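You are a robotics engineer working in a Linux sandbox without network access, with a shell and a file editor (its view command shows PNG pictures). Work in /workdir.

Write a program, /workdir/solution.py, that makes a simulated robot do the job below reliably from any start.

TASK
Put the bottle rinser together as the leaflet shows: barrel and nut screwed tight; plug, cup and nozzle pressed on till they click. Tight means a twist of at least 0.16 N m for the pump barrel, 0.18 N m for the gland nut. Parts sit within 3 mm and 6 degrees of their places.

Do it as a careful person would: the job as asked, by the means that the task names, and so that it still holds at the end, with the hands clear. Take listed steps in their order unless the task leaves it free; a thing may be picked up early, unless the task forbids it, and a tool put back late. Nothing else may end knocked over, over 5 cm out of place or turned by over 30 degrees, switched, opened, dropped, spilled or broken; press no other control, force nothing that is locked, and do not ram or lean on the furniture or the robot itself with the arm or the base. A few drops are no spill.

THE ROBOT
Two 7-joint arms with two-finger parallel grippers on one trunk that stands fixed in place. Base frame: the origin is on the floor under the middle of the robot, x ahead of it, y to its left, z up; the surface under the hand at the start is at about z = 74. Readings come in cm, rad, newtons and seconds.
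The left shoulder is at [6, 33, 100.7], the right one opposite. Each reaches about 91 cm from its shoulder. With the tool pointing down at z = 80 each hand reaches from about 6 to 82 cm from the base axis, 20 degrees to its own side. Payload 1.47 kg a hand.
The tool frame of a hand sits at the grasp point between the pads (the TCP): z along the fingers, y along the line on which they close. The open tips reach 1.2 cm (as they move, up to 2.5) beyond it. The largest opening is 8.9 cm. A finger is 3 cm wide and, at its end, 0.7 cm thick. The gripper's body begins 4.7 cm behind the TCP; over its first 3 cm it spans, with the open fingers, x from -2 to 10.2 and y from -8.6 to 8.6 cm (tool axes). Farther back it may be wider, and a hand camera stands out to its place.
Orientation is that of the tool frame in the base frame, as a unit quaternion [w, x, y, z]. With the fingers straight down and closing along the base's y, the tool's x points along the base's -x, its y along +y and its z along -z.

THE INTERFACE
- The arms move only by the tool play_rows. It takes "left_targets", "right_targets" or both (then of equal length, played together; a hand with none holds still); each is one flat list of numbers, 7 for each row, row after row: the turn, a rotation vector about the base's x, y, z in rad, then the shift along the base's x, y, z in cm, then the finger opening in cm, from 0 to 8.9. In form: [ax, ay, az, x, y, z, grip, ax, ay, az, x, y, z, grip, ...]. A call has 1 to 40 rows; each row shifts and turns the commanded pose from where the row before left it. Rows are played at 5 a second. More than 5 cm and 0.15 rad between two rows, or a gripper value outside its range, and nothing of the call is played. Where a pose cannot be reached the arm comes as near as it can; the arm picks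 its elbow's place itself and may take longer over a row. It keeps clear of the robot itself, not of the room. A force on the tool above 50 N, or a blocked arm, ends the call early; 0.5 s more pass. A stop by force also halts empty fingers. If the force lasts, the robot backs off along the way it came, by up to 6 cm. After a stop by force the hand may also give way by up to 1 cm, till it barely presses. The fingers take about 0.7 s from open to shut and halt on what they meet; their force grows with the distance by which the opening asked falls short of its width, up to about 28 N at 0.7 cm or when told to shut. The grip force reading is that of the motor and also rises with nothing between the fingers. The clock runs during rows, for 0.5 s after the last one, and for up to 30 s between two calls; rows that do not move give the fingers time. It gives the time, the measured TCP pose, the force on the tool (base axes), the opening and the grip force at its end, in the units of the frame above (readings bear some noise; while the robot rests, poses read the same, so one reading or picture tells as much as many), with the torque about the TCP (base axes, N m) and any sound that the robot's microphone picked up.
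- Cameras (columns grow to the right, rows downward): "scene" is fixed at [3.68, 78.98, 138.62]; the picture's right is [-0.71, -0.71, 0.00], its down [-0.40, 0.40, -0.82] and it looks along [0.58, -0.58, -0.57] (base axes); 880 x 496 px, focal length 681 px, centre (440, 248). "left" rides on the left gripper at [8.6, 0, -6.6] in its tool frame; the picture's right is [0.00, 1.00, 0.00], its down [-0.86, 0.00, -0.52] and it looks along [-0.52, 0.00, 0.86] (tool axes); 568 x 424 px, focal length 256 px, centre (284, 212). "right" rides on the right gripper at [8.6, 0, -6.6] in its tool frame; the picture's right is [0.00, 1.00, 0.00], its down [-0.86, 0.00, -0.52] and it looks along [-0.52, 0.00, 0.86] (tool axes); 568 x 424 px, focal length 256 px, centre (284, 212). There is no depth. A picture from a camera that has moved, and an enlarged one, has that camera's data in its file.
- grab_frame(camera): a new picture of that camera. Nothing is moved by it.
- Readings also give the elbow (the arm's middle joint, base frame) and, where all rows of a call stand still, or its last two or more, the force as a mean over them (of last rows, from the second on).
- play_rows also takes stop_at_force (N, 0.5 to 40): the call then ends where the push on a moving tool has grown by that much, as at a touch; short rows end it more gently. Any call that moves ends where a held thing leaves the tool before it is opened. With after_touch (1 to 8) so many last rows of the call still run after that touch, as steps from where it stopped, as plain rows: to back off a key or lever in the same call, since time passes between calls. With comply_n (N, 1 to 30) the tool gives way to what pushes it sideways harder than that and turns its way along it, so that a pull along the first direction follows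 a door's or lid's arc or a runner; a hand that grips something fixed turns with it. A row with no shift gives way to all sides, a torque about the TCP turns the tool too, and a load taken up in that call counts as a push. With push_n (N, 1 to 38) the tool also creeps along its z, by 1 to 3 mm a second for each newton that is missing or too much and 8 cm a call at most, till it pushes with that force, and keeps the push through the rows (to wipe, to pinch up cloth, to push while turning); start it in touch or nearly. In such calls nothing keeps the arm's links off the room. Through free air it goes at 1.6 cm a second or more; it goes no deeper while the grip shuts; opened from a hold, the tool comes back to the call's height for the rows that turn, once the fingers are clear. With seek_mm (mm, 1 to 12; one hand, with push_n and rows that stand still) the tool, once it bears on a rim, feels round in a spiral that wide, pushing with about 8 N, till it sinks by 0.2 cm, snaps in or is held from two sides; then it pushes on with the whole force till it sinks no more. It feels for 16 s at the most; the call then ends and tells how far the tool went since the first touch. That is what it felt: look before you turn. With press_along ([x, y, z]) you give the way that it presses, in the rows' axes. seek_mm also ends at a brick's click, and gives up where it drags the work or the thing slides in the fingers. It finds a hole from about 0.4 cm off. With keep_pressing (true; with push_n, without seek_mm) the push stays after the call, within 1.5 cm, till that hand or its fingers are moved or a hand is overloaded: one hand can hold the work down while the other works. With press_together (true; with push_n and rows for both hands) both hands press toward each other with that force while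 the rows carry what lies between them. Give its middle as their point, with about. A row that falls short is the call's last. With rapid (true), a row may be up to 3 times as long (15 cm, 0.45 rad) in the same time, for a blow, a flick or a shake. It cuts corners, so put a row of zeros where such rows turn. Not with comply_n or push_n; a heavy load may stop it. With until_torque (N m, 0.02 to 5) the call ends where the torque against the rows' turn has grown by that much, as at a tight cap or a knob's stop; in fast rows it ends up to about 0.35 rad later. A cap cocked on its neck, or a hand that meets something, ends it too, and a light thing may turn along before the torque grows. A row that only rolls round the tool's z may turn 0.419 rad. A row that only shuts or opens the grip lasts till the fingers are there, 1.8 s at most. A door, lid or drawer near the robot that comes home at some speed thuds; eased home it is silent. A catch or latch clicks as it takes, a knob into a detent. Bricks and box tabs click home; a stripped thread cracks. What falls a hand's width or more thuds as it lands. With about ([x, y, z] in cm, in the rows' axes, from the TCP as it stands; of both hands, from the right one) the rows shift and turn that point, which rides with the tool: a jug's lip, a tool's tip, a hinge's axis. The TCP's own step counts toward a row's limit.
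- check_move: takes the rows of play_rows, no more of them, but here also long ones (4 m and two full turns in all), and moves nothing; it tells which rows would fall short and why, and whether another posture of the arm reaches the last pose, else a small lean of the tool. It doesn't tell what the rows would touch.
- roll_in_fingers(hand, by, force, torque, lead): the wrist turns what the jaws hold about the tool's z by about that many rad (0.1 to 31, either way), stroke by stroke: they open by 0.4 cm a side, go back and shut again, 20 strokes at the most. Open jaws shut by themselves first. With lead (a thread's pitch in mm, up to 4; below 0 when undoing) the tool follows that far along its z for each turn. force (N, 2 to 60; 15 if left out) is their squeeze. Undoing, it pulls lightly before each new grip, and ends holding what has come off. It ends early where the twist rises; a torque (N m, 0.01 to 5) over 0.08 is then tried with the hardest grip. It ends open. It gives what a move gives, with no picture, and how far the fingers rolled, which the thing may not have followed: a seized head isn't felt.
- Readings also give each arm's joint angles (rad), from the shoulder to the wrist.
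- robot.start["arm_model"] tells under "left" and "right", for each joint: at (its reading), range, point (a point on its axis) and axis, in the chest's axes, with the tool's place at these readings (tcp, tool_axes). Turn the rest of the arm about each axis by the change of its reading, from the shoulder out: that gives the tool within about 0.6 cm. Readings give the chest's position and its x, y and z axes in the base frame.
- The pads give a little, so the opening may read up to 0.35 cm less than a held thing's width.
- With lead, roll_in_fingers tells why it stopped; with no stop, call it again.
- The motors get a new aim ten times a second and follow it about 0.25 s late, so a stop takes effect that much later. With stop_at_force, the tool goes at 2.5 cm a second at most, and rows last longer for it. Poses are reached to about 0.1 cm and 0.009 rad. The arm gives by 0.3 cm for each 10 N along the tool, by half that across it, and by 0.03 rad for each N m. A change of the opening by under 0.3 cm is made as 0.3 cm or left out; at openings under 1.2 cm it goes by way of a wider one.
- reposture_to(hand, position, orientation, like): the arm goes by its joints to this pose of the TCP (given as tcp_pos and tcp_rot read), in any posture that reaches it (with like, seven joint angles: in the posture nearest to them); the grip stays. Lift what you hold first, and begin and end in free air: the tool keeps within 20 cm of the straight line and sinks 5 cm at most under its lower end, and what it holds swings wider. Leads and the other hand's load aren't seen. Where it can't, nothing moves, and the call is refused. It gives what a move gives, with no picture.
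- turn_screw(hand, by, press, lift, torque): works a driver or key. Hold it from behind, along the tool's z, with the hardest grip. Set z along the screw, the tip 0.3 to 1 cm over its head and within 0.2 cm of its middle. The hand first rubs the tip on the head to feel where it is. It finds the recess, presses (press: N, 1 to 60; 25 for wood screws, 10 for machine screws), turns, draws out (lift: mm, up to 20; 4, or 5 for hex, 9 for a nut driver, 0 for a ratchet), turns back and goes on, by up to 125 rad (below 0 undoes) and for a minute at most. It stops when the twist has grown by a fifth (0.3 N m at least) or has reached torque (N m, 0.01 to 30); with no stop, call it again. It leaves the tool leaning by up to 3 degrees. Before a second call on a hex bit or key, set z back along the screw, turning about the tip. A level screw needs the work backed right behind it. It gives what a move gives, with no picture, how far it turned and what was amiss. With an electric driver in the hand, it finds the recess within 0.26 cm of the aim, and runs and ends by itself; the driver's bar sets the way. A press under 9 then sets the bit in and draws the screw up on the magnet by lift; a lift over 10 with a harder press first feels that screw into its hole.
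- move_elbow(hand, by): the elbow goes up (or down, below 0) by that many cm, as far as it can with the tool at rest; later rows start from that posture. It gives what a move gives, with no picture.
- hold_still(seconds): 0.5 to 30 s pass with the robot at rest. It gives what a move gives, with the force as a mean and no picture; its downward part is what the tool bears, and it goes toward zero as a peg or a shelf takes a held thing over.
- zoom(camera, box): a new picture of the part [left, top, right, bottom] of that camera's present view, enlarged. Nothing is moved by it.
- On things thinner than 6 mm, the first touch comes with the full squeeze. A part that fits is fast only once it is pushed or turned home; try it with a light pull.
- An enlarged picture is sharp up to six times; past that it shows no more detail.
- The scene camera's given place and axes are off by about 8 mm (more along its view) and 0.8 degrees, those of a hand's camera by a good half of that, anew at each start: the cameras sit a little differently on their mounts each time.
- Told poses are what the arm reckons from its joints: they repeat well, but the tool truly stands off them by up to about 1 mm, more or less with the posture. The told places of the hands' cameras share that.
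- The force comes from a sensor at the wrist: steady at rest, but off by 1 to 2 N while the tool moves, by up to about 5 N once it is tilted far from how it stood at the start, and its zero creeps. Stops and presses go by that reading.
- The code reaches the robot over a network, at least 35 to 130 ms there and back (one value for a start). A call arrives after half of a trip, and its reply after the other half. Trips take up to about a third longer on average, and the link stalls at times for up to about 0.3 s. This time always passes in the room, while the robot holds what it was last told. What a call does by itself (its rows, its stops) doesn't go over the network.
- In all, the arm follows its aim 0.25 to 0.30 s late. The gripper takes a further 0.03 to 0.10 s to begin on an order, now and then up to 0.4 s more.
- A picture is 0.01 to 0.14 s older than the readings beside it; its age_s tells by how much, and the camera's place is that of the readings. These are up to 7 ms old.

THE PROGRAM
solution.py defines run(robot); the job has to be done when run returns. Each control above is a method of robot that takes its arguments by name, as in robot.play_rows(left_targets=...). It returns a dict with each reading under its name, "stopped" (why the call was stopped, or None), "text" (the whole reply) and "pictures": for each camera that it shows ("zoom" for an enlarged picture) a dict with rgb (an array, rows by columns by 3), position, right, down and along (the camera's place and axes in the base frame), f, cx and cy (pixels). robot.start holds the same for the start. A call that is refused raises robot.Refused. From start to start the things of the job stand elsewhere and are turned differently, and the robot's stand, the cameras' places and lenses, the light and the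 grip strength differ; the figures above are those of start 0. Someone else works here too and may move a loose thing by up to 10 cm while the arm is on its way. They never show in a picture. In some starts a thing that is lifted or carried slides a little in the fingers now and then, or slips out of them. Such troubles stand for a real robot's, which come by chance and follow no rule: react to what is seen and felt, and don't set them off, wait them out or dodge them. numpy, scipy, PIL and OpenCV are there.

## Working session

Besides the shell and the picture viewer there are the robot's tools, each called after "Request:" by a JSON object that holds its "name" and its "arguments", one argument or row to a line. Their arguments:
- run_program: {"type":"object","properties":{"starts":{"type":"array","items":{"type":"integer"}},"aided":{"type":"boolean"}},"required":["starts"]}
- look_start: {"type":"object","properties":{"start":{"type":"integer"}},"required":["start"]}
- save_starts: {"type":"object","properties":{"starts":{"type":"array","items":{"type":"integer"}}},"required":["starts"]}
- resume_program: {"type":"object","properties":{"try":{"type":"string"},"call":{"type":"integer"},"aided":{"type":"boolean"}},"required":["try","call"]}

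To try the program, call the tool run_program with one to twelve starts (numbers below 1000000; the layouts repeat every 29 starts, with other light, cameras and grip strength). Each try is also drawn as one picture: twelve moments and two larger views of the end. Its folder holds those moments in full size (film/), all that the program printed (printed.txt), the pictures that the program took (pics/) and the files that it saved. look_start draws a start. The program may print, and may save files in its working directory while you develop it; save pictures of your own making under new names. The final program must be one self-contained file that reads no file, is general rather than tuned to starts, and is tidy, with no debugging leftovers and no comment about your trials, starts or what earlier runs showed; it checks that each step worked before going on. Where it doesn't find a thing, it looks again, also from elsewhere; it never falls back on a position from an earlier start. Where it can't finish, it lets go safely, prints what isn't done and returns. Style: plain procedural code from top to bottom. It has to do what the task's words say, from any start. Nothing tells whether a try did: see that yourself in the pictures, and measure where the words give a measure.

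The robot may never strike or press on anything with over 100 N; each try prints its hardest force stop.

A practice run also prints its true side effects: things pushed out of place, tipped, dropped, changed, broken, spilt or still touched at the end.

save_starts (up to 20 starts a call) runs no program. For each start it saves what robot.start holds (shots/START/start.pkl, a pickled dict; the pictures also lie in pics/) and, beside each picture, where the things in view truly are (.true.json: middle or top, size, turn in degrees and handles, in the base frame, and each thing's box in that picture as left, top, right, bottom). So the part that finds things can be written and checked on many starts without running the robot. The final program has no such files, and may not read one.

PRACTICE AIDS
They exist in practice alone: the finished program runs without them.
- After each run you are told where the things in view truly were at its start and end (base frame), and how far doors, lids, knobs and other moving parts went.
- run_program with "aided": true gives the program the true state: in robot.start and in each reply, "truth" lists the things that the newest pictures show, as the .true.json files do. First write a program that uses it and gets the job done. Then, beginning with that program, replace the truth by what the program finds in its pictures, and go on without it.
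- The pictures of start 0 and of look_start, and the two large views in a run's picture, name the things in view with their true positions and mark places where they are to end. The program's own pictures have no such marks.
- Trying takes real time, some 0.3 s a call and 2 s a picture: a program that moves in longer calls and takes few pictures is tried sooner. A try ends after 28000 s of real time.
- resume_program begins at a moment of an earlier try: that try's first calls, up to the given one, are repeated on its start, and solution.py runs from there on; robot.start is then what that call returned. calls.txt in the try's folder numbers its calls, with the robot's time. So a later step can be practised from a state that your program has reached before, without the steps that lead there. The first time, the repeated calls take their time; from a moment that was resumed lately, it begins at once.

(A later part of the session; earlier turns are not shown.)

```bash
cd /workdir && cat src/g_*.py
```

```text
# ---------------------------------------------------------------- taking and putting down

# Width between the pads, height of the gripped point, its depth behind the finger tips, and
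# the tool's pitches against the part with which it can be fitted.
GRIPS = {"bowl": (2.18, 2.4, 0.8, (0, 0.2)), "strainer": (5.39, 1.6, 0.8, (0, 0.25, -0.25)),
         "plug": (1.8, 1.55, 0.55, (0,)), "seal": (3.6, 0.25, 0.22, (0,)),
         "barrel": (3.42, 4.7, 1.5, (0,)), "ball": (1.4, 0.7, 0.45, (0,)),
         "spring": (2.15, 3.75, 0.75, (0,)), "plunger": (0.89, 7.8, 1.6, (0, 0.25, -0.25, 0.45)),
         "bush": (1.81, 1.75, 0.45, (0,)), "nut": (4.2, 1.2, 0.4, (0,)),
         "grid": (5.5, 1.75, 0.33, (-0.65,)), "cup": (5.4, 3.1, 0.5, (0, 0.2)),
         "nozzle": (1.7, 1.1, 0.6, (0,))}
# Heights at which a part may be gripped just to turn it over or to bring it nearer.
SPARE_LEVELS = {"strainer": (1.2, 2.0), "plug": (1.5, 2.05), "seal": (0.25,), "barrel": (3.75, 5.0),
                "ball": (0.7,), "spring": (2.25, 3.3), "plunger": (5.8,), "bush": (1.6, 1.95),
                "nut": (0.8, 1.3), "grid": (1.75,), "cup": (3.05,), "nozzle": (0.9, 1.55), "bowl": ()}
SQUEEZED_TO = {"seal": 2.8, "spring": 1.8, "cup": 5.0}
MOST_LEAN = 1.02


def hold_of(name, pitch, level, aside, depth):
    """The part's pose in the tool frame when the pads take it across its axis."""
    axes = pointing_down((0, 0, 0), 0, pitch)[:3, :3].T
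    return frame([aside, 0, tip_reach(GRIPS[name][0]) - depth], axes) @ frame(-level * UP)


def pitch_of(held):
    return np.arctan2(held[0, 2], -held[2, 2])


def fitting_holds(name):
    """Holds with which the part can be fitted, as (price, held); the best one comes first."""
    _, level, depth, pitches = GRIPS[name]
    asides = {"grid": (0.9,), "plug": (0,), "ball": (0, 0.6, -0.6, 1, -1)}.get(name, (0, 0.6, -0.6))
    return [(abs(pitch) + abs(aside) + 5 * higher, hold_of(name, pitch, level, aside, depth - higher))
            for pitch in pitches for aside in asides for higher in (0, 0.1)]


def spare_holds(name, pitches):
    return [(0.3 * index + 0.4 * abs(aside) + 0.5 * (0.9 - depth), hold_of(name, pitch, level, aside, depth))
            for index, level in enumerate(SPARE_LEVELS[name]) for pitch in pitches
            for aside in (0, -0.65, 0.65, -1.05, 1.05) for depth in (0.9, 0.5, 0.22)]


def openings_for(name):
    width = GRIPS[name][0]
    return width + 1.2, SQUEEZED_TO.get(name, width)


def stays_up(name, pose, tool):
    """Whether the finger tips and the camera stay above the level that the part lies on."""
    shut = openings_for(name)[1]
    corners = [(x, y * (shut / 2 + 0.7), tip_reach(shut)) for x in (-1.5, 1.5) for y in (-1, 1)]
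    return carry(tool, corners + [(11.5, 0, -5)])[:, 2].min() > lowest_of(name, pose) - 0.05


def grasps_of(name, pose, holds):
    """Yields the ways to take a part with one of these holds as (hand, held, tool), best first."""
    level = turn(UP * np.arctan2(pose[1, 2], pose[0, 2])) @ turn([0, tilt_of(pose), 0])
    spun = [frame(pose[:3, 3], level @ turn(UP * spin)) for spin in YAWS]
    points, options = np.r_[obstacles(name), points_of(name, pose)], []
    for price, held in holds:
        for tool in np.array(spun) @ inverse(held):
            lean, roll = np.arccos(np.clip(-tool[2, 2], -1, 1)), abs(tool[2, 1])
            if lean < MOST_LEAN and roll < 0.55 and stays_up(name, pose, tool):
                options += [(price + 0.4 * lean + roll + effort(hand, tool), hand, held, tool)
                            for hand in HANDS if within_reach(hand, tool)]
    return cheapest_first(options, lambda hand, _, tool: tightness(hand, tool, openings_for(name), points))


def room_round(spots, name):
    """How far the part would be from the boards and the other parts at these spots, up to 6 cm."""
    rims = [carry(pose, line_edges(rim_of(board))[0]) for board, pose in rig.boards.items()]
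    points = np.concatenate(rims + [obstacles(name)[::3]])
    gaps = np.linalg.norm(spots[:, None, :2] - points[:, :2], axis=2).min(axis=1)
    return np.minimum(gaps - size_of(name), 6)


def free_spots(name, hand):
    """Two places on the bare table in front of the hand, well away from everything."""
    spots = np.array([(x, y * SIDE[hand], TABLE) for x in (34, 37, 40, 43) for y in range(2, 32, 2)])
    room = room_round(spots, name)
    score = room - 0.05 * np.abs(spots[:, :2] - [40, 20 * SIDE[hand]]).sum(axis=1)
    return [spots[index] for index in np.argsort(-score)[:4:3] if room[index] > 1]


def places_for(name, hand, held, lean):
    """Yields tool poses of this lean that put the held part on a free spot, best first."""
    points, options = obstacles(name), []
    level = pointing_down((0, 0, 0), 0, lean)
    if abs(lean) > MOST_LEAN or not stays_up(name, level @ held, level):
        return iter(())
    for index, spot in enumerate(free_spots(name, hand)):
        for yaw in YAWS:
            tool = pointing_down((0, 0, 0), yaw, lean)
            below = [*middle_of(name, tool @ held)[:2], lowest_of(name, tool @ held)]
            tool = shifted(tool, spot - below)
            options.append((0.5 * index + effort(hand, tool), tool))
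    found = cheapest_first(options, lambda tool: tightness(hand, tool, openings_for(name), points))
    return (tool for tool, in found)


def plan_standing(name, pose):
    """A grasp of the part and a pose that then stands it on a free spot, or None."""
    pitches = (0, 0.25, -0.25, 0.45, -0.45, 0.62, -0.62, 0.8, -0.8, 0.96, -0.96)
    holds = [(price + 0.3 * abs(pitch_of(held)), held) for price, held in spare_holds(name, pitches)
             if stays_up(name, np.eye(4), inverse(held))]
    for hand, held, tool in islice(grasps_of(name, pose, fitting_holds(name) + holds), 12):
        for place in places_for(name, hand, held, pitch_of(held)):
            return hand, held, tool, place
    return None


def plan_laying(name, pose):
    """A grasp of the part and a pose that lays it down so that it can be stood up next."""
    tilt = tilt_of(pose)
    pitches = [sign * tilt + lean for sign in (-1, 1) for lean in (0, 0.3, -0.3, 0.6, -0.6, 0.95)]
    lying = tilt if 0.8 < tilt < 1.9 else np.pi / 2
    for hand, held, tool in islice(grasps_of(name, pose, spare_holds(name, pitches)), 30):
        leans = [(pitch_of(held) + sign * lying + np.pi) % (2 * np.pi) - np.pi for sign in (-1, 1)]
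        for lean in sorted(leans, key=abs):
            for place in islice(places_for(name, hand, held, lean), 0, 24, 3):
                if tilt > 1.9 or plan_standing(name, place @ held):
                    return hand, held, tool, place
    return None


def held_pose(hand):
    return tool_pose(hand) @ rig.held[hand][1]


def see_held(hand):
    """Checks that the part is still between the pads, and refits its pose there."""
    name, held = rig.held[hand]
    width = GRIPS[name][0]
    if name != "seal" and abs(opening_of(hand) - width + 0.1) > (0.2 if name == "spring" else 0.4):
        raise Trouble(f"the {name} is not held as it should be")
    if name == "bowl":
        return
    view = close_up(hand, name, held_pose(hand))
    squash = np.diag([1, opening_of(hand) / width if name in ("seal", "cup") else 1, 1, 1])
    gripped = view.tool @ frame([0, 0, tip_reach(width) - 0.5])
    best, slack = (0,), (0.3, 0.05, 0.2, 0.005, 0.08, 1e-4)
    if name == "spring":
        gripped, slack = view.tool @ held, (1e-4, 1e-4, 0.2, 1e-4, 1e-4, 1e-4)
    for slide, swing in ((0, 0), (0.5, 0), (0, 0.2), (0, -0.2), (0.5, 0.2), (0.5, -0.2), (1, 0)):
        guess = gripped @ frame(axes=turn([0, swing, 0])) @ inverse(gripped) @ view.tool @ squash @ held
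        pose = fit(name, shifted(guess, -slide * UP), [view], (0.2, 0.1, 0.05, 0.03), slack, gripped)
        best = max(best, (agreement(name, pose, view) - 0.05 * bool(slide or swing), pose), key=lambda b: b[0])
        if best[0] > 0.5 or name in ("spring", "ball"):
            break
    if best[0] > 0.25:
        fitted = inverse(squash) @ inverse(view.tool) @ best[1]
        rig.held[hand] = name, frame(fitted[:3, 3], turn(turn_vector(fitted[:3, :3])))
    elif name not in ("spring", "ball"):
        raise Trouble(f"the {name} is not seen between the fingers")


def take(name, hand, held, tool, views):
    """Grips a loose part and lifts it a little."""
    pose, (wide, shut) = rig.loose[name], openings_for(name)
    top = points_of(name, pose)[:, 2].max() if name != "bowl" else TABLE + 6
    back = approach_of(tool) * max(top + 2 - carry(tool, hand_points(round(shut, 1)))[:, 2].min(), 2)
    travel(hand, shifted(tool, back), min(wide + 2, OPEN))
    rest(hand)
    if name not in ("spring", "ball"):
        view, others = close_up(hand, name, pose), things(name)
        again = fit(name, pose, views + [view], (0.12, 0.06), SETTLED if tilt_of(pose) < 0.02 else FREE,
                    others=others)
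        if agreement(name, again, view, others) < 0.25:
            raise Trouble(f"the {name} is no longer where it was")
        tool, pose = again @ inverse(pose) @ tool, again
    rig.grip[hand] = wide
    go(hand, [shifted(tool, back)] * 3)
    move(hand, tool, 1.0, stop_at_force=6)
    rest(hand)
    if np.linalg.norm((tool_pose(hand) - tool)[:3, 3]) > 0.45:
        raise Trouble(f"the fingers met something on their way to the {name}")
    held = inverse(tool_pose(hand)) @ pose
    held = frame(-carry(held, GRIPS[name][1] * UP) * [0, 1, 0]) @ held
    set_grip(hand, SQUEEZED_TO.get(name, 0))
    if name != "seal" and abs(opening_of(hand) - GRIPS[name][0] + 0.1) > 0.45:
        raise Trouble(f"the fingers did not close on the {name}")
    rig.held[hand] = name, held
    del rig.loose[name]
    go(hand, [shifted(rig.aim[hand], 2.5 * approach_of(tool))], 0.7)
    rest(hand)
    see_held(hand)


def release(hand, opening, lift):
    """Lets the part go, first only loosely so that the pads still guide it, and draws back."""
    name = rig.held[hand][0]
    rig.held[hand] = None
    if name != "seal":
        set_grip(hand, GRIPS[name][0] + 0.4)
    set_grip(hand, opening)
    go(hand, [shifted(rig.aim[hand], lift * approach_of(rig.aim[hand]))], 1.5)


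def put_down(hand, place):
    """Sets the held part on the table from about this pose of the tool."""
    name = rig.held[hand][0]
    travel(hand, shifted(place, 2.5 * UP))
    rest(hand)
    see_held(hand)
    held = rig.held[hand][1]
    if tilt_of(place @ held) < 0.3:
        place = upright_over(held, (place @ held)[:3, 3], place)
    place = shifted(place, UP * (TABLE - lowest_of(name, place @ held)))
    go(hand, [shifted(place, 0.7 * UP)], 1.0)
    move(hand, shifted(place, -UP * (0.03 if name == "seal" else 0.3)), 0.2, stop_at_force=2.5)
    rest(hand)
    rig.loose[name] = held_pose(hand)
    release(hand, openings_for(name)[0] + 0.6, 3)


def upright_over(held, target, like):
    """The tool pose nearest to the given one that holds the part upright with its foot there."""
    tool = frame(axes=tipped((like @ held)[:3, 2]).T @ like[:3, :3])
    return shifted(tool, target - (tool @ held)[:3, 3])


def fetch(name):
    """Gets the part into a hand, ready to be fitted; stands it up first if it has to."""
    for _ in range(5):
        views = seek(name)
        pose = rig.loose[name]
        for hand, held, tool in grasps_of(name, pose, fitting_holds(name)):
            take(name, hand, held, tool, views)
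            return hand
        plan = plan_standing(name, pose) or plan_laying(name, pose)
        if not plan:
            raise Trouble(f"the fingers can't get at the {name}")
        take(name, *plan[:3], views)
        put_down(plan[0], plan[3])
    raise Trouble(f"the {name} won't stand up")


def free_hands():
    """After a mishap: puts down what is still held, lets go and lifts the hand clear."""
    hand = rig.working
    if hand is None:
        return
    reset_aim(hand)
    if rig.held[hand] and opening_of(hand) > rig.grip[hand] + 0.1:
        name, held = rig.held[hand]
        now = np.arctan2(rig.aim[hand][2, 0], -rig.aim[hand][2, 2])
        for place in chain(*(places_for(name, hand, held, lean) for lean in (pitch_of(held), now))):
            try:
                put_down(hand, place)
            except Trouble:
                reset_aim(hand)
            break
    if rig.held[hand]:
        rig.loose.pop(rig.held[hand][0], None)
    rig.held[hand] = None
    if rig.grip[hand] < opening_of(hand) - 0.15 or rig.reading[hand + "_finger_force"] > 3:
        set_grip(hand, opening_of(hand) + 1)
    for _ in range(2):
        move(hand, shifted(rig.aim[hand], UP * max(TABLE + 23 - rig.aim[hand][2, 3], 0)), 2)
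```

```bash
cd /workdir && cat src/h_*.py
```

```text
# ---------------------------------------------------------------- fitting a part

# What guides each part in, then heights of the part's foot over the table: just above the guide,
# how far it is lowered, below which it has entered, and where it ends up.
SEATS = {"strainer": ("bowl", 1.65, 0.6, 1.02, 0.8), "plug": ("drain", 2.0, 0.9, 1.75, 0.85),
         "seal": ("bowl", 3.35, 3.35, 3.6, 1.35), "barrel": ("bowl", 3.55, 2.5, 3.0, 1.87),
         "ball": ("barrel", 9.7, 9.2, 9.45, 2.9), "spring": ("barrel", 9.7, 6.5, 8.8, 3.15),
         "plunger": ("barrel", 9.7, 7.6, 9.2, 7.68), "bush": ("plunger", 17.5, 8.8, 16.4, 8.76),
         "nut": ("bush", 10.3, 9.45, 9.65, 8.51), "grid": ("nut", 10.0, 5.2, 5.8, 5.45),
         "cup": ("plunger", 17.5, 12.2, 16.4, 12.45), "nozzle": ("plunger", 17.5, 16.2, 17.1, 16.15)}
LEAD = 0.3


def fitted_pose(name):
    return shifted(rig.bowl, rig.drain + 0.8 * UP if name == "drain" else rig.fitted[name])


def over_seat(name, height):
    return rig.bowl[:3, 3] + (rig.drain if name == "plug" else 0) + height * UP


def stack_top():
    return max([3.2] + [shift[2] + height_of(name) for name, shift in rig.fitted.items() if name != "bowl"])


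def align(hand, goal, point, within=0.03):
    """Brings a point of the tool exactly over its place; a hop each time frees the joints."""
    aim = goal
    for count in range(10):
        go(hand, [shifted(aim, 0.4 * UP), aim][count == 0:], 1.0)
        rest(hand)
        off = (carry(tool_pose(hand), point) - carry(goal, point)) * [1, 1, 0]
        if np.linalg.norm(off) < within + 0.003 * count:
            break
        aim = shifted(rig.aim[hand], (aim - rig.aim[hand])[:3, 3] - 0.4 * off)


def fitting_pose(hand, name):
    """A good pose of the tool with the held part over its seat."""
    held, options, joints = rig.held[hand][1], [], joints_of(hand)
    yaws = [(0, yaw) for yaw in YAWS]
    if name == "plug":
        azimuth = np.arctan2(rig.drain[1], rig.drain[0])
        yaws = [(3 * abs(off) + 0.4 * flip, azimuth + off + flip * np.pi)
                for off in (0, -0.12, 0.12, -0.24, 0.24) for flip in (0, 1)]
    for price, yaw in yaws:
        tool = upright_over(held, over_seat(name, SEATS[name][1]), pointing_down((0, 0, 0), yaw))
        options.append((price + effort(hand, tool), tool))

    def turning(tool):
        posture = posture_for(hand, tool)
        return None if posture is None else 0.05 * abs(posture[6] - joints[6])

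    for tool, in cheapest_first(options, turning):
        return tool
    raise Trouble(f"the {hand} hand can't reach the seat of the {name}")


def hover(hand, name):
    """Holds the part over the rinser and looks at both; gives the middle of the part's guide."""
    guide, tool = SEATS[name][0], fitting_pose(hand, name)
    for _ in range(3):
        before = rig.bowl
        travel(hand, upright_over(rig.held[hand][1], over_seat(name, stack_top() + 5), tool))
        rest(hand)
        see_held(hand)
        see_bowl(hand)
        if np.linalg.norm(rig.bowl - before) < 1.5:
            break
    pose, others = fitted_pose(guide), things(guide) + [(name, held_pose(hand))]
    view = zoom_on(hand, pose[:3, 3] + UP * (2.5 if guide == "bowl" else height_of(guide) - 0.8), 3.4)
    seen = fit(guide, pose, [view], (0.2, 0.1, 0.05, 0.03), (0.1, 0.1, 0.005, 1e-4, 1e-4, 1e-4),
               others=others)
    if agreement(guide, seen, view, others) < 0.3:
        seen = pose
    return np.array([*seen[:2, 3], TABLE])


def put_on(name):
    """Fetches the part and lowers it into its seat; gives the hand, which still holds it."""
    hand = fetch(name)
    _, entry, bottom, entered, _ = SEATS[name]
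    for aside in ((0, 0), (0, 0), (0.15, 0), (-0.15, 0), (0, 0.15), (0, -0.15)):
        middle = hover(hand, name)
        held = rig.held[hand][1]
        goal = upright_over(held, middle + entry * UP, rig.aim[hand])
        goal = shifted(goal, goal[:3, :2] @ aside * [1, 1, 0])
        go(hand, [shifted(goal, UP * (rig.aim[hand] - goal)[2, 3])])
        if not move(hand, goal, 0.5, stop_at_force=4)["stopped"]:
            align(hand, goal, held[:3, 3])
            if bottom < entry:
                move(hand, shifted(rig.aim[hand], UP * (bottom - entry)),
                     0.25 if entry - bottom < 3 else 0.4, stop_at_force=3)
                rest(hand)
            if held_pose(hand)[2, 3] < TABLE + entered:
                return hand
    raise Trouble(f"the {name} won't go in")


def leave(hand, lift=2):
    """Lets go of a part that is in its seat."""
    name = rig.held[hand][0]
    rig.fitted[name] = over_seat(name, SEATS[name][4]) - rig.bowl[:3, 3]
    release(hand, {"seal": 5.5, "plug": 2.7}.get(name, openings_for(name)[0]), lift)


def unfit(name, why):
    """Counts the part as loose again, so that it is looked for and fitted anew."""
    rig.loose[name] = fitted_pose(name)
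    del rig.fitted[name]
    raise Trouble(why)


def inspect(name, guesses):
    """Looks at a fitted part from two sides; gives its pose against the bowl, if it is there."""
    hand, tools = two_looks(name, shifted(rig.bowl, guesses[0][:3, 3]), 14 + 1.4 * size_of(name))
    views, of_bowl = [], []
    for tool in tools:
        look_from(hand, tool)
        of_bowl.append(see_bowl(hand))
        views.append(close_up(hand, name, shifted(rig.bowl, guesses[0][:3, 3]), 1.5))
    bowl = fit("bowl", rig.bowl, of_bowl, (0.1, 0.05), UPRIGHT, others=things("bowl"))
    rig.bowl, others = frame([*bowl[:2, 3], TABLE]), things(name)
    poses = [fit(name, bowl @ guess, views, (0.25, 0.12, 0.06, 0.04), (0.3, 0.3, 0.4, 0.1, 0.1, 1e-4),
                 others=others) for guess in guesses]
    scores = [np.mean([agreement(name, pose, view, others) for view in views]) for pose in poses]
    return inverse(bowl) @ poses[np.argmax(scores)] if max(scores) > 0.3 else None


def seat_guesses(name, *heights):
    return [frame(over_seat(name, height) - rig.bowl[:3, 3]) for height in (SEATS[name][4], *heights)]


def is_seated(name, pose):
    """Whether a pose against the bowl is the part's seat; if so, it is noted."""
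    if pose is None:
        return False
    off = pose[:3, 3] - seat_guesses(name)[0][:3, 3]
    if np.linalg.norm(off[:2]) > 0.24 or abs(off[2]) > 0.22 or tilt_of(pose) > 0.075:
        return False
    rig.fitted[name] = pose[:3, 3]
    return True


def lay_in(name):
    """A part that only has to be laid or slid in."""
    if name not in rig.fitted:
        leave(put_on(name))
    if not is_seated(name, inspect(name, seat_guesses(name, SEATS[name][4] + 0.55))):
        unfit(name, f"the {name} doesn't sit right")


def point_fingers(opening, tips, yaws):
    """Brings the working hand's finger tips just over a place; gives the hand and its pose there."""
    hand = rig.working
    for yaw in yaws:
        tool = pointing_down(tips + UP * tip_reach(opening), yaw)
        if posture_for(hand, tool) is not None:
            travel(hand, shifted(tool, UP * 1.5), opening)
            align(hand, rig.aim[hand], [0, 0, 2.5], 0.06)
            return hand, tool
    raise Trouble(f"the {hand} hand can't reach into the bowl")


def lay_in_seal(name):
    """The soft seal is dropped over the boss; if it hangs askew, its high side is brushed down."""
    if name not in rig.fitted:
        leave(put_on(name))
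    askew = [frame(2.69 * UP - 0.11 * way, tipped(0.81 * UP - 0.59 * way)) for way in CIRCLE[::2]]
    for _ in range(4):
        pose = inspect(name, seat_guesses(name) + askew)
        if is_seated(name, pose):
            return
        if pose is None or np.linalg.norm(pose[:2, 3]) > 0.8:
            break
        high = -unit(pose[:3, 2] * [1, 1, 0])
        azimuth = np.arctan2(high[1], high[0])
        hand, tool = point_fingers(0, over_seat(name, 3.33) - 2 * high, (azimuth, azimuth + np.pi))
        move(hand, tool, 0.5, stop_at_force=3)
        move(hand, shifted(tool, 1.8 * high), 0.3, stop_at_force=3)
    unfit(name, "the seal doesn't lie flat round the boss")


def look_down_barrel():
    hand = rig.working
    tool = frame(axes=rig.aim[hand][:3, :3])
    look_from(hand, shifted(tool, over_seat("barrel", 23) - (tool @ rig.mount[hand])[:3, 3]))
    return zoom_on(hand, over_seat("barrel", 8), 1.8)


def drop_in(name):
    """The ball and the spring vanish in the barrel, so they are looked for down its bore."""
    if name not in rig.fitted:
        leave(put_on(name))
    view = look_down_barrel()
    if not shows_in_bore(view, name):
        unfit(name, f"the {name} is not in the barrel")


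def shows_in_bore(view, name):
    return True


# ---------------------------------------------------------------- pressing and screwing

def downward(hand):
    """The way to press; it leans a little, as the arm gives under the load."""
    return (-UP - 0.2 * unit((rig.bowl[:3, 3] - shoulder_of(hand)) * [1, 1, 0])).tolist()


def press(hand):
    """Pushes down harder and harder and then eases off; tells whether it clicked."""
    idle, clicks = rest(hand)[2], rig.clicks
    for force in (12, 17, 22, 27):
        if rig.clicks == clicks:
            play(hand, still_rows(hand, 5), push_n=force, press_along=downward(hand))
    for _ in range(12):
        load = rest(hand)[2] - idle
        if load < 2.5:
            break
        move(hand, shifted(rig.aim[hand], UP * max(0.03 * load, 0.3)))
    return rig.clicks > clicks


def press_on(name):
    """A part that has to click; if it didn't in the grip, the finger tips press on its top."""
    if name not in rig.fitted:
        hand = put_on(name)
        set_grip(hand, 0)
        if press(hand):
            rig.clicked.add(name)
        leave(hand)
    for _ in range(3):
        pose = inspect(name, seat_guesses(name, SEATS[name][4] + 0.65))
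        if name in rig.clicked and is_seated(name, pose):
            return
        if pose is None or tilt_of(pose) > 0.2 or np.linalg.norm((pose - seat_guesses(name)[0])[:2, 3]) > 0.35:
            break
        rig.fitted[name] = pose[:3, 3]
        azimuth = np.arctan2(rig.drain[1], rig.drain[0])
        hand, tool = point_fingers(4.4 if name == "cup" else 0,
                                   carry(rig.bowl @ pose, height_of(name) * UP), (azimuth, azimuth + np.pi))
        move(hand, shifted(tool, -0.4 * UP), 0.3, stop_at_force=3)
        if press(hand) or is_seated(name, pose):
            rig.clicked.add(name)
    if name in rig.clicked:
        raise Trouble(f"the {name} clicked but isn't seen in its seat")
    unfit(name, f"the {name} did not click in")


def orbit(hand, name, angle, lead=0.0):
    """Rows that take the tool round a fitted part's axis, sinking by the lead at each turn."""
    count, axis = int(abs(angle) / 0.135) + 1, fitted_pose(name)
    return rows_through(hand, [axis @ frame(UP * lead * a / (2 * np.pi), turn(UP * a)) @ inverse(axis)
                               @ rig.aim[hand] for a in angle * np.arange(1, count + 1) / count], 3)


def twist_on(hand, name):
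    force = rest(hand)
    lever = (tool_pose(hand) - fitted_pose(name))[:3, 3] / 100
    return rig.reading[hand + "_torque"][2] + np.cross(lever, force)[2]


def tighten(hand, name):
    """Twists the part home while pressing down, so that the table holds the bowl.

    Gives the twist that was reached.
    """
    twists = [twist_on(hand, name)]
    set_grip(hand, 0)
    play(hand, still_rows(hand, 3), push_n=11, press_along=downward(hand))
    for push in [11] * 5 + [13] * 3 + [15] * 2:
        angle = 0.13 if twists[-1] - twists[0] < 0.08 else 0.04
        play(hand, orbit(hand, name, -angle) + still_rows(hand, 1), push_n=push, press_along=downward(hand))
        twists.append(twist_on(hand, name))
        if twists[-1] - twists[0] > 0.27:
            break
    set_grip(hand, openings_for(name)[0])
    return max(twists) - max(twists[0], twist_on(hand, name))


def turning_pose(hand, name):
    """The tool's pose at the start of a stroke; round the nut it leans, to miss the plunger."""
    held = hold_of(name, -0.32, 0.75, -0.9, 0.45) if name == "nut" else fitting_holds(name)[0][1]
    away = fitted_pose(name)[:3, 3] - shoulder_of(hand)
    return fitted_pose(name) @ frame(axes=turn(UP * (np.arctan2(away[1], away[0]) - np.pi + 2))) @ inverse(held)


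def see_screwed(hand, name):
    """Measures how high a part stands on its thread."""
    see_bowl(hand)
    pose, others = fitted_pose(name), things(name)
    view = close_up(hand, name, pose)
    poses = [fit(name, shifted(pose, UP * off), [view], (0.2, 0.1, 0.05), (0.1, 0.1, 0.4, 0.02, 0.02, 1e-4),
                 others=others) for off in (0, 0.4, -0.4)]
    scores = [agreement(name, pose, view, others) for pose in poses]
    if max(scores) < 0.3 or tilt_of(poses[np.argmax(scores)]) > 0.1:
        if rig.fitted[name][2] > SEATS[name][4] + 0.65:
            unfit(name, f"the {name} is not on its thread")
        raise Trouble(f"the {name} isn't seen on its thread")
    rig.fitted[name] = middle_of(name, poses[np.argmax(scores)]) - UP * height_of(name) / 2 - rig.bowl[:3, 3]


def screw_on(name):
    """Runs the part down its thread stroke by stroke, and tightens it."""
    wide, seat = openings_for(name)[0], SEATS[name][4]
    if name not in rig.fitted:
        hand = put_on(name)
        if name == "barrel":
            rig.fitted[name] = (held_pose(hand) - rig.bowl)[:3, 3]
            play(hand, orbit(hand, name, -1.0, LEAD), until_torque=0.08)
        leave(hand)
        rig.fitted[name] = UP * (seat + 0.85)
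    hand, firm = rig.working, False
    tool = turning_pose(hand, name)
    travel(hand, shifted(tool, UP * (stack_top() + 1 - rig.fitted[name][2])), wide)
    rest(hand)
    see_screwed(hand, name)
    for _ in range(12):
        tool = turning_pose(hand, name)
        if move(hand, tool, 0.5, stop_at_force=5)["stopped"]:
            raise Trouble(f"the fingers met something on their way round the {name}")
        align(hand, tool, carry(inverse(tool), middle_of(name, fitted_pose(name))), 0.05)
        if rig.fitted[name][2] < seat + (0.22 if firm else 0.06):
            if tighten(hand, name) > 0.22:
                return see_screwed(hand, name)
        else:
            set_grip(hand, 0)
            firm = bool(play(hand, orbit(hand, name, -4, LEAD), until_torque=0.08)["stopped"])
            set_grip(hand, wide)
        turned = turn_vector(tool[:3, :3] @ rig.aim[hand][:3, :3].T)[2]
        play(hand, orbit(hand, name, (turned + 1) % (2 * np.pi) - 1))
        rest(hand)
        see_screwed(hand, name)
    raise Trouble(f"the {name} won't tighten")


# ---------------------------------------------------------------- the job

def begin(robot):
    start = robot.start
    rig.robot, rig.reading = robot, dict(start)
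    rig.chest = frame(start["chest position"], np.array(start["chest axes"]).T)
    rig.arms = {hand: {key: np.array(value, float) for key, value in start["arm_model"][hand].items()}
                for hand in HANDS}
    rig.mount, rig.focal, rig.picture_size, rig.aim, rig.aim_weight = {}, {}, {}, {}, {}
    for hand in HANDS:
        picture = start["pictures"][hand]
        camera = camera_pose(picture)
        rig.mount[hand] = inverse(frame(start[hand + "_tcp_pos"], camera[:3, :3] @ CAMERA_AXES.T)) @ camera
        rig.focal[hand], rig.picture_size[hand] = picture["f"], np.array(picture["rgb"].shape[1::-1])
        reset_aim(hand)
    rig.grip, rig.held, rig.working = dict.fromkeys(HANDS, OPEN), dict.fromkeys(HANDS), None
    rig.loose, rig.fitted, rig.clicked, rig.clicks, rig.surveys = {}, {}, set(), 0, 0
    rig.ground = np.full(MAP_SHAPE, TABLE, np.float32)
    rig.chance = np.random.default_rng(0)


def get_ready():
    """Looks over the table, calibrates both hand cameras on the bowl and finds everything."""
    for hand in HANDS:
        reposture(hand, parking_pose(hand), posture_for(hand, parking_pose(hand)))
    views = survey()
    find_furniture(views)
    rig.loose["bowl"] = find_bowl(views)
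    for hand in ("right", "left"):
        rig.loose["bowl"] = calibrate(hand, rig.loose["bowl"], 4)
        remount(hand, rig.mount[hand], views)
    find_furniture(views)
    find_parts(views)


def find_drain(views):
    places = [shifted(rig.bowl, 5.39 * heading(angle) + 0.8 * UP) for angle in np.arange(0, 6.28, 0.09)]
    others = [("bowl", rig.bowl)]
    scores = [sum(agreement("drain", fit("drain", place, [view], (0.15,), SETTLED), view, others)
                  for view in views[:2]) for place in places]
    drain = fit("drain", places[np.argmax(scores)], views, (0.2, 0.1, 0.05), SETTLED, others=others)
    if max(agreement("drain", drain, view, others) for view in views) < 0.35:
        raise Trouble("the drain is not seen in the bowl")
    rig.drain = (drain - rig.bowl)[:3, 3] * [1, 1, 0]


def set_up_bowl(name):
    """Brings the bowl to a free place where both hands can work all round it."""
    if name not in rig.fitted:
        hand = fetch(name)
        spots = np.array([(x, y, TABLE) for x in (35, 36, 37, 38) for y in range(-8, 11)])
        room = room_round(spots, name) - 0.1 * np.abs(spots - [37, 1, TABLE]).sum(axis=1)
        put_down(hand, upright_over(rig.held[hand][1], spots[room.argmax()], rig.aim[hand]))
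        rig.bowl, rig.fitted[name] = frame([*rig.loose.pop(name)[:2, 3], TABLE]), np.zeros(3)
    for hand in (rig.working, *(other for other in HANDS if other != rig.working)):
        rig.bowl = frame([*calibrate(hand, rig.bowl, 6)[:2, 3], TABLE])
    hand, tools = two_looks(name, rig.bowl, 24)
    views = []
    for tool in tools:
        look_from(hand, tool)
        views.append(see_bowl(hand))
    find_drain(views)


STEPS = (("bowl", set_up_bowl), ("strainer", lay_in), ("plug", press_on), ("seal", lay_in_seal),
         ("barrel", screw_on), ("ball", drop_in), ("spring", drop_in), ("plunger", lay_in),
         ("bush", lay_in), ("nut", screw_on), ("grid", lay_in), ("cup", press_on), ("nozzle", press_on))


def persist(step, *arguments):
    """Tries a step again after each mishap; tells whether it was done in the end."""
    for _ in range(6):
        try:
            step(*arguments)
            return True
        except (Trouble, rig.robot.Refused) as trouble:
            print(trouble)
            free_hands()
            if isinstance(trouble, Lost):
                break
    return False


def run(robot):
    begin(robot)
    left = list(STEPS)
    if persist(get_ready):
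        while left and persist(left[0][1], left[0][0]):
            del left[0]
    if rig.working:
        persist(park, rig.working)
    print("Not fitted: " + ", ".join(name for name, _ in left) if left else "The rinser is together.")
```

```bash
cd /workdir && cat dev/trace.py dev/tools.py dev/lib.py dev/ed.py mk.sh lg.sh sl.sh dev/sh.py; ls runs | tail -20; df -h /workdir | tail -1
```

```text
# ======================== development tracer
import traceback as _tb
cv2.setNumThreads(1)
_N={'rinser bowl':'bowl','strainer ring':'strainer','seal ring':'seal','valve ball':'ball','guide bush':'bush','drip grid':'grid','drain plug':'plug','pump barrel':'barrel','gland nut':'nut','bottle cup':'cup','spray nozzle':'nozzle'}
TR={}; _SH=[]; _LAST=[]; _AG=[]
def _f(x,n=2): return '['+' '.join(f'{v:.{n}f}' for v in np.ravel(x))+']'
def _P(T): return 'None' if T is None else f'{_f(T[:3,3])} t{np.degrees(tilt_of(T)):.1f}'
def _err(n,T): return f' err{_f(middle_of(n,T)-TR[n]["centre"])} tt{TR[n]["tilt"]}' if n in TR and T is not None else ''
def shot(v,items,label):
    im=overlay(v,items); im=cv2.resize(im,(378,282),interpolation=cv2.INTER_AREA); cv2.putText(im,f'{rig.ncall} {label}',(4,16),0,0.5,(255,255,0),1,cv2.LINE_AA)
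    _os.makedirs('dbg',exist_ok=True); _Im.fromarray(im).save(f'dbg/{rig.ncall:04d}_{len(_SH)%10}_{label.replace(" ","_")}.jpg',quality=85); _SH.append(0)
def _wrap(name):
    def deco(w):
        f=globals()[name]; globals()[name]=lambda *a,**k:w(f,*a,**k)
    return deco
@_wrap('call')
def _(f,control,**a):
    rig.ncall=getattr(rig,'ncall',0)+1; r=f(control,**a)
    if isinstance(r.get('truth'),list):
        for t in r['truth']: TR[_N.get(t['name'],t['name'])]=t
    h=a.get('hand') or ('left' if 'left_targets' in a else 'right' if 'right_targets' in a else None)
    ex=[l for l in r['text'].split('\n') if l.startswith(('heard','stopped')) or 'short' in l]
    if h and (ex or control=='reposture_to'): log('      ',control,h,{k:v for k,v in a.items() if k in('push_n','stop_at_force','until_torque')},_f(r[h+'_tcp_pos']),' | '.join(ex).replace('; the commanded pose is now the measured one','').replace('the force on the tool changed by as much as was asked','touch')[:200])
    return r
@_wrap('zoom_on')
def _(f,*a): v=f(*a); _LAST.append(v); del _LAST[:-6]; return v
@_wrap('agreement')
def _(f,*a): s=f(*a); _AG.append((s,a)); del _AG[:-60]; return s
@_wrap('travel')
def _(f,hand,goal,*a):
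    f(hand,goal,*a); j=posture_for(hand,goal); d=joints_of(hand)-j; e=difference(tool_pose(hand),goal)
    if abs(d[[4,6]]).max()>0.7 or np.linalg.norm(e[3:])>0.4 or np.linalg.norm(e[:3])>0.03: log('      posture',hand,_f(joints_of(hand),1),'planned',_f(j,1),'off',_f(e))
@_wrap('calibrate')
def _(f,hand,bowl,count):
    m=rig.mount[hand]
    try: b=f(hand,bowl,count)
    finally: log('  calib',hand,_f(difference(rig.mount[hand],m)*np.repeat([57.3,1],3)),'agree',_f([s for s,_ in _AG[-count:]]))
    log('    bowl',_P(b)+_err('bowl',b)); return b
@_wrap('find_parts')
def _(f,views):
    t=_tm.process_time(); f(views); log(f'  parts {_tm.process_time()-t:.0f}s',' '.join(f'{n}{_f(middle_of(n,p)[:2],0)}'+(f'!{np.linalg.norm(middle_of(n,p)-TR[n]["centre"]):.1f}' if n in TR and np.linalg.norm(middle_of(n,p)-TR[n]["centre"])>1 else '') for n,p in rig.loose.items()),'missing',[n for n in COLOURS if n not in rig.loose and n not in rig.fitted])
    _pk.dump([{**vars(v),'blurred':{}} for v in views],open(f'survey{rig.surveys}.pkl','wb')) if rig.surveys>1 else None
_LOC=[]
@_wrap('locate')
def _(f,n,vs): r=f(n,vs); _LOC[:]=[r,vs]; return r
@_wrap('look_closely')
def _(f,n,g):
    vs=f(n,g); p=rig.loose[n] if vs else None
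    log('  look',n,_P(p)+_err(n,p),'scores',_f([s for s,_ in _LOC[0][:3]]))
    for v in _LOC[1]: shot(v,[(n,p)] if vs else [],'look '+n)
    if not vs: _pk.dump([{**vars(v),'blurred':{}} for v in _LOC[1]],open(f'miss{rig.ncall}.pkl','wb'))
    return vs
@_wrap('take')
def _(f,n,hand,held,tool,views):
    log('  take',n,hand,f'pitch {pitch_of(held):.2f} lean {np.degrees(np.arccos(-tool[2,2].clip(-1,1))):.0f} roll {np.degrees(tool[2,1]):.0f} clear {clearance(tool,openings_for(n)[0],obstacles(n)):.2f}',_f(held[:3,3])); f(n,hand,held,tool,views)
@_wrap('see_held')
def _(f,hand):
    n,h0=rig.held[hand]; _AG.clear()
    try: f(hand)
    finally:
        h=rig.held[hand][1]
        if _AG: s,a=max(_AG,key=lambda x:x[0]); shot(a[2],[(n,a[1])],'held '+n)
        log('    held',n,'gap',opening_of(hand),rig.reading[hand+'_finger_force'],'moved',_f(middle_of(n,h)-middle_of(n,h0)),f'{np.degrees(pitch_of(h)-pitch_of(h0)):.1f}deg agree',_f([s for s,_ in _AG]))
@_wrap('put_down')
def _(f,hand,place): n=rig.held[hand][0]; f(hand,place); log('  put down',n,_P(rig.loose[n]),f'low {lowest_of(n,rig.loose[n]):.2f}')
@_wrap('hover')
def _(f,hand,n):
    b=rig.bowl; m=f(hand,n); s,a=_AG[-1]; shot(a[2],[(a[0],a[1],a[3])],'guide '+n)
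    log('    hover',n,'bowl moved',_f((rig.bowl-b)[:2,3]),f'{_AG[-2][0]:.2f} guide',_f((m-over_seat(n,0))[:2]),f'{s:.2f}'); rig._mid=m; return m
@_wrap('align')
def _(f,hand,goal,point,*a):
    c=rig.ncall; f(hand,goal,point,*a); e=np.linalg.norm((carry(tool_pose(hand),point)-carry(goal,point))[:2])
    if rig.ncall-c>10 or e>0.06: log('      align',(rig.ncall-c)//2,f'{e:.3f}')
@_wrap('put_on')
def _(f,n): h=f(n); log('  put on',n,_P(shifted(held_pose(h),-rig._mid)),'F',_f(rig.reading[h+'_mean force'],1)); return h
@_wrap('inspect')
def _(f,n,g):
    p=f(n,g); ag=_AG[-2*len(g):]; k=int(np.argmax([ag[2*i][0]+ag[2*i+1][0] for i in range(len(g))]))
    for s,a in ag[2*k:2*k+2]: shot(a[2],[(n,a[1],a[3])],'check '+n)
    log('  inspect',n,_P(p and None if False else (None if p is None else shifted(p,-(rig.drain if n=='plug' else 0*UP)))),_f([s for s,_ in ag[2*k:2*k+2]]),'true',_f(np.array(TR[n]['centre'])-TR['bowl']['centre']+[0,0,3-height_of(n)/2],1) if n in TR and 'bowl' in TR else ''); return p
@_wrap('see_screwed')
def _(f,hand,n):
    try: f(hand,n)
    finally:
        s,a=max(_AG[-3:],key=lambda x:x[0]); log('    screwed',n,_f(rig.fitted.get(n,0)),f't{np.degrees(tilt_of(a[1])):.1f} {s:.2f}',_f(rig.bowl[:2,3])); shot(a[2],[(a[0],a[1],a[3])],'screw '+n)
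_TW=[]; _TZ=[]
@_wrap('twist_on')
def _(f,*a): t=f(*a); _TW.append(t); _TZ.append(tool_pose(a[0])[2,3]); return t
@_wrap('tighten')
def _(f,*a): _TW.clear(); _TZ.clear(); t=f(*a); log('  tighten',f'{t:.2f}',_f(np.array(_TW)-_TW[0]),'z',_f(np.array(_TZ)-_TZ[0],1)); return t
@_wrap('press')
def _(f,h): z=tool_pose(h)[2,3]; r=f(h); log('  press',r,f'{tool_pose(h)[2,3]-z:.2f}'); return r
@_wrap('shows_in_bore')
def _(f,v,n): r=f(v,n); shot(v,[],'bore '+n); _pk.dump(({**vars(v),'blurred':{}},rig.bowl),open(f'bore_{n}_{rig.ncall}.pkl','wb')); log('  bore',n,r); return r
@_wrap('find_drain')
def _(f,views): f(views); log('  drain',_f(rig.drain),f'{np.linalg.norm(rig.drain):.2f}',_f([s for s,_ in _AG[-2:]]))
def print(*a): log('!!',*a); __builtins__['print'](*a) if isinstance(__builtins__,dict) else __builtins__.print(*a)
_SKIP=('robot','reading','ncall')
@_wrap('persist')
def _(f,step,*a):
    log('==',step.__name__,*a,f'cpu {_tm.process_time():.0f}')
    if a and step is not park: _pk.dump({k:(v.astype(np.float16) if k=='ground' and False else v) for k,v in vars(rig).items() if k not in('robot',) and k!='reading'}|{'reading':{k:v for k,v in rig.reading.items() if k!='pictures'}},__import__('gzip').open(f'ck_{a[0]}.pkl','wb',1))
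    return f(step,*a)
_run=run
def run(robot):
    try:
        if globals().get('RESUME'):
            d,n=RESUME; vars(rig).update(_pk.load(__import__('gzip').open(f'/workdir/runs/{d}/ck_{n}.pkl'))); rig.robot=robot
            steps=list(STEPS)[[s for s,_ in STEPS].index(n):]
            for s,fn in steps:
                if not persist(fn,s) or s==globals().get('UNTIL'): break
        else: _run(robot)
    except Exception: log('CRASH',_tb.format_exc()); raise
    log('END',f'cpu {_tm.process_time():.0f}')

# ======================== development helpers
import pickle as _pk, time as _tm, os as _os, re as _re
from PIL import Image as _Im
np.set_printoptions(precision=3,suppress=True,linewidth=200)
_LOG=[]
def log(*a):
    t=rig.reading.get('time',0) if hasattr(rig,'reading') else 0
    with open('log.txt','a') as f: f.write(' '.join(map(str,(f'[{t:.0f}s #{getattr(rig,"ncall",0)}]',*a)))+'\n')
def overlay(view,items,name=None):
    im=view.rgb.copy()
    for it in items:
        P,_=edges_in(view,*it)
        for u in project(view,P): cv2.circle(im,(int(u[0]*16),int(u[1]*16)),10,(0,255,255),-1,cv2.LINE_AA,4)
    if name: _Im.fromarray(im).save(name+'.jpg',quality=90)
    return im
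def keep(view,name):
    d=dict(vars(view)); d['blurred']={}; _pk.dump(d,open(name+'.pkl','wb'))
def loadview(f): return SimpleNamespace(**_pk.load(open(f,'rb')))
def brief(r,h):
    ex=[l for l in r['text'].split('\n') if not l.startswith(('chest','left_','right_','time','left joints','right joints'))]
    return f"{h} p{np.array(r[h+'_tcp_pos'])} F{r.get(h+'_mean force',r[h+'_contact_force'])} M{r[h+'_torque']} gap {r[h+'_finger_gap']} {r[h+'_finger_force']} "+' | '.join(ex)
def sheet(ims,path,cols=3,scale=1):
    ims=[cv2.resize(i,(int(568*scale),int(424*scale)),interpolation=cv2.INTER_AREA) for i in ims]
    while len(ims)%cols: ims.append(np.zeros_like(ims[0]))
    _Im.fromarray(np.vstack([np.hstack(ims[j:j+cols]) for j in range(0,len(ims),cols)])).save(path)
import sys,glob,json,pickle
for f in sorted(x[9:] for x in glob.glob('/workdir/src/*.py'))+['dev/tools.py']: exec(compile(open('/workdir/'+f).read(),f,'exec'))
NAMES={'rinser bowl':'bowl','strainer ring':'strainer','seal ring':'seal','valve ball':'ball','spring':'spring','plunger':'plunger','guide bush':'bush','drip grid':'grid','drain plug':'plug','pump barrel':'barrel','gland nut':'nut','bottle cup':'cup','spray nozzle':'nozzle'}
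STARTS=(0,1,2,3,5,6,7,8,9,10,11,12,13,15)
def dataset(s,calibrated=True):
    d=pickle.load(open(f'/workdir/data/sv/{s}.pkl','rb'))
    D=SimpleNamespace(s=s,wide=[SimpleNamespace(**v) for v in d['views']],close={n:[SimpleNamespace(**v) for v in vs] for n,vs in d['close'].items()},truth={NAMES.get(k,k):t for k,t in d['truth'].items()},mount=d['mount'],start=d['start'],pictures=d['pictures'])
    if calibrated:
        D.mount=pickle.load(open(f'/workdir/data/sv/m{s}.pkl','rb'))
        for v in D.wide+sum(D.close.values(),[]): v.camera=v.tool@D.mount[v.hand]
    D.upright={n:frame([*t['centre'][:2],t['foot_top_z'][0]]) for n,t in D.truth.items() if n in SECTIONS and t['tilt']==0}
    return D
import gzip
def restore(run,step):
    vars(rig).update(pickle.load(gzip.open(f'/workdir/runs/{run}/ck_{step}.pkl')))
def views_in(path): return [SimpleNamespace(**v) for v in pickle.load(open(path,'rb'))]
import glob
def sub(k,a,b,n=1):
    f,=glob.glob(f'/workdir/src/{k}_*.py'); s=open(f).read(); assert a in s,(f,a); open(f,'w').write(s.replace(a,b) if n==0 else s.replace(a,b,n))
def func(k,name,new):
    f,=glob.glob(f'/workdir/src/{k}_*.py'); s=open(f).read(); a=s.index(f'def {name}('); b=s.find('\n\n\n',a); b=len(s)-1 if b<0 else b
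    new=new.strip('\n'); open(f,'w').write(s[:a]+new+s[b:] if new else s[:a]+s[b+3:])
#!/bin/sh
cd /workdir
cat src/[a-h]_*.py "$@" > solution.py
python3 -m py_compile solution.py
#!/bin/sh
for d in /workdir/runs/$1; do echo "#### $d"; sed 's/   */  /g' $d/log.txt | grep -E "${2:-.}" | cut -c1-${3:-220}; done
#!/bin/sh
# sl.sh run first last [width]
sed 's/   */ /g' /workdir/runs/$1/log.txt | awk -v a=$2 -v b=$3 '{n=$2; gsub(/[^0-9]/,"",n); if(n+0>=a&&n+0<=b)print}' | grep -v 'stops so far: [0-9]*, the hardest at [0-9]* N$' | sed 's/^\[[0-9]*s /[/; s/; the commanded pose.*//; s/stopped in row//; s/play_rows//; s/stop_at_force/saf/; s/(left hand): //; s/(right hand): //' | cut -c1-${4:-170}; echo
import sys,glob
from PIL import Image
# usage: sh.py run first last [pattern] ; several runs separated by commas
ims=[]
for r in sys.argv[1].split(','):
    for d in sorted(glob.glob(f'/workdir/runs/{r}')):
        for f in sorted(glob.glob(d+'/dbg/*.jpg')):
            n=int(f.split('/')[-1][:4])
            if int(sys.argv[2])<=n<=int(sys.argv[3]) and (len(sys.argv)<5 or any(p in f.split('/')[-1] for p in sys.argv[4].split(','))): ims.append(Image.open(f))
ims=ims[:25]; c=min(5,len(ims)); r=(len(ims)+c-1)//c; S=Image.new('RGB',(378*c,282*r))
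for k,i in enumerate(ims): S.paste(i,(378*(k%c),282*(k//c)))
S.save('/workdir/tmp/a.png')
030_start3
030_start5
030_start6
030_start9
031_start0
031_start1
032_start0
033_start0
034_start1
034_start10
034_start11
034_start12
034_start2
034_start3
034_start4
034_start5
034_start6
034_start7
034_start8
034_start9
/dev/vda        252G  4.9G   77G   7% /
```

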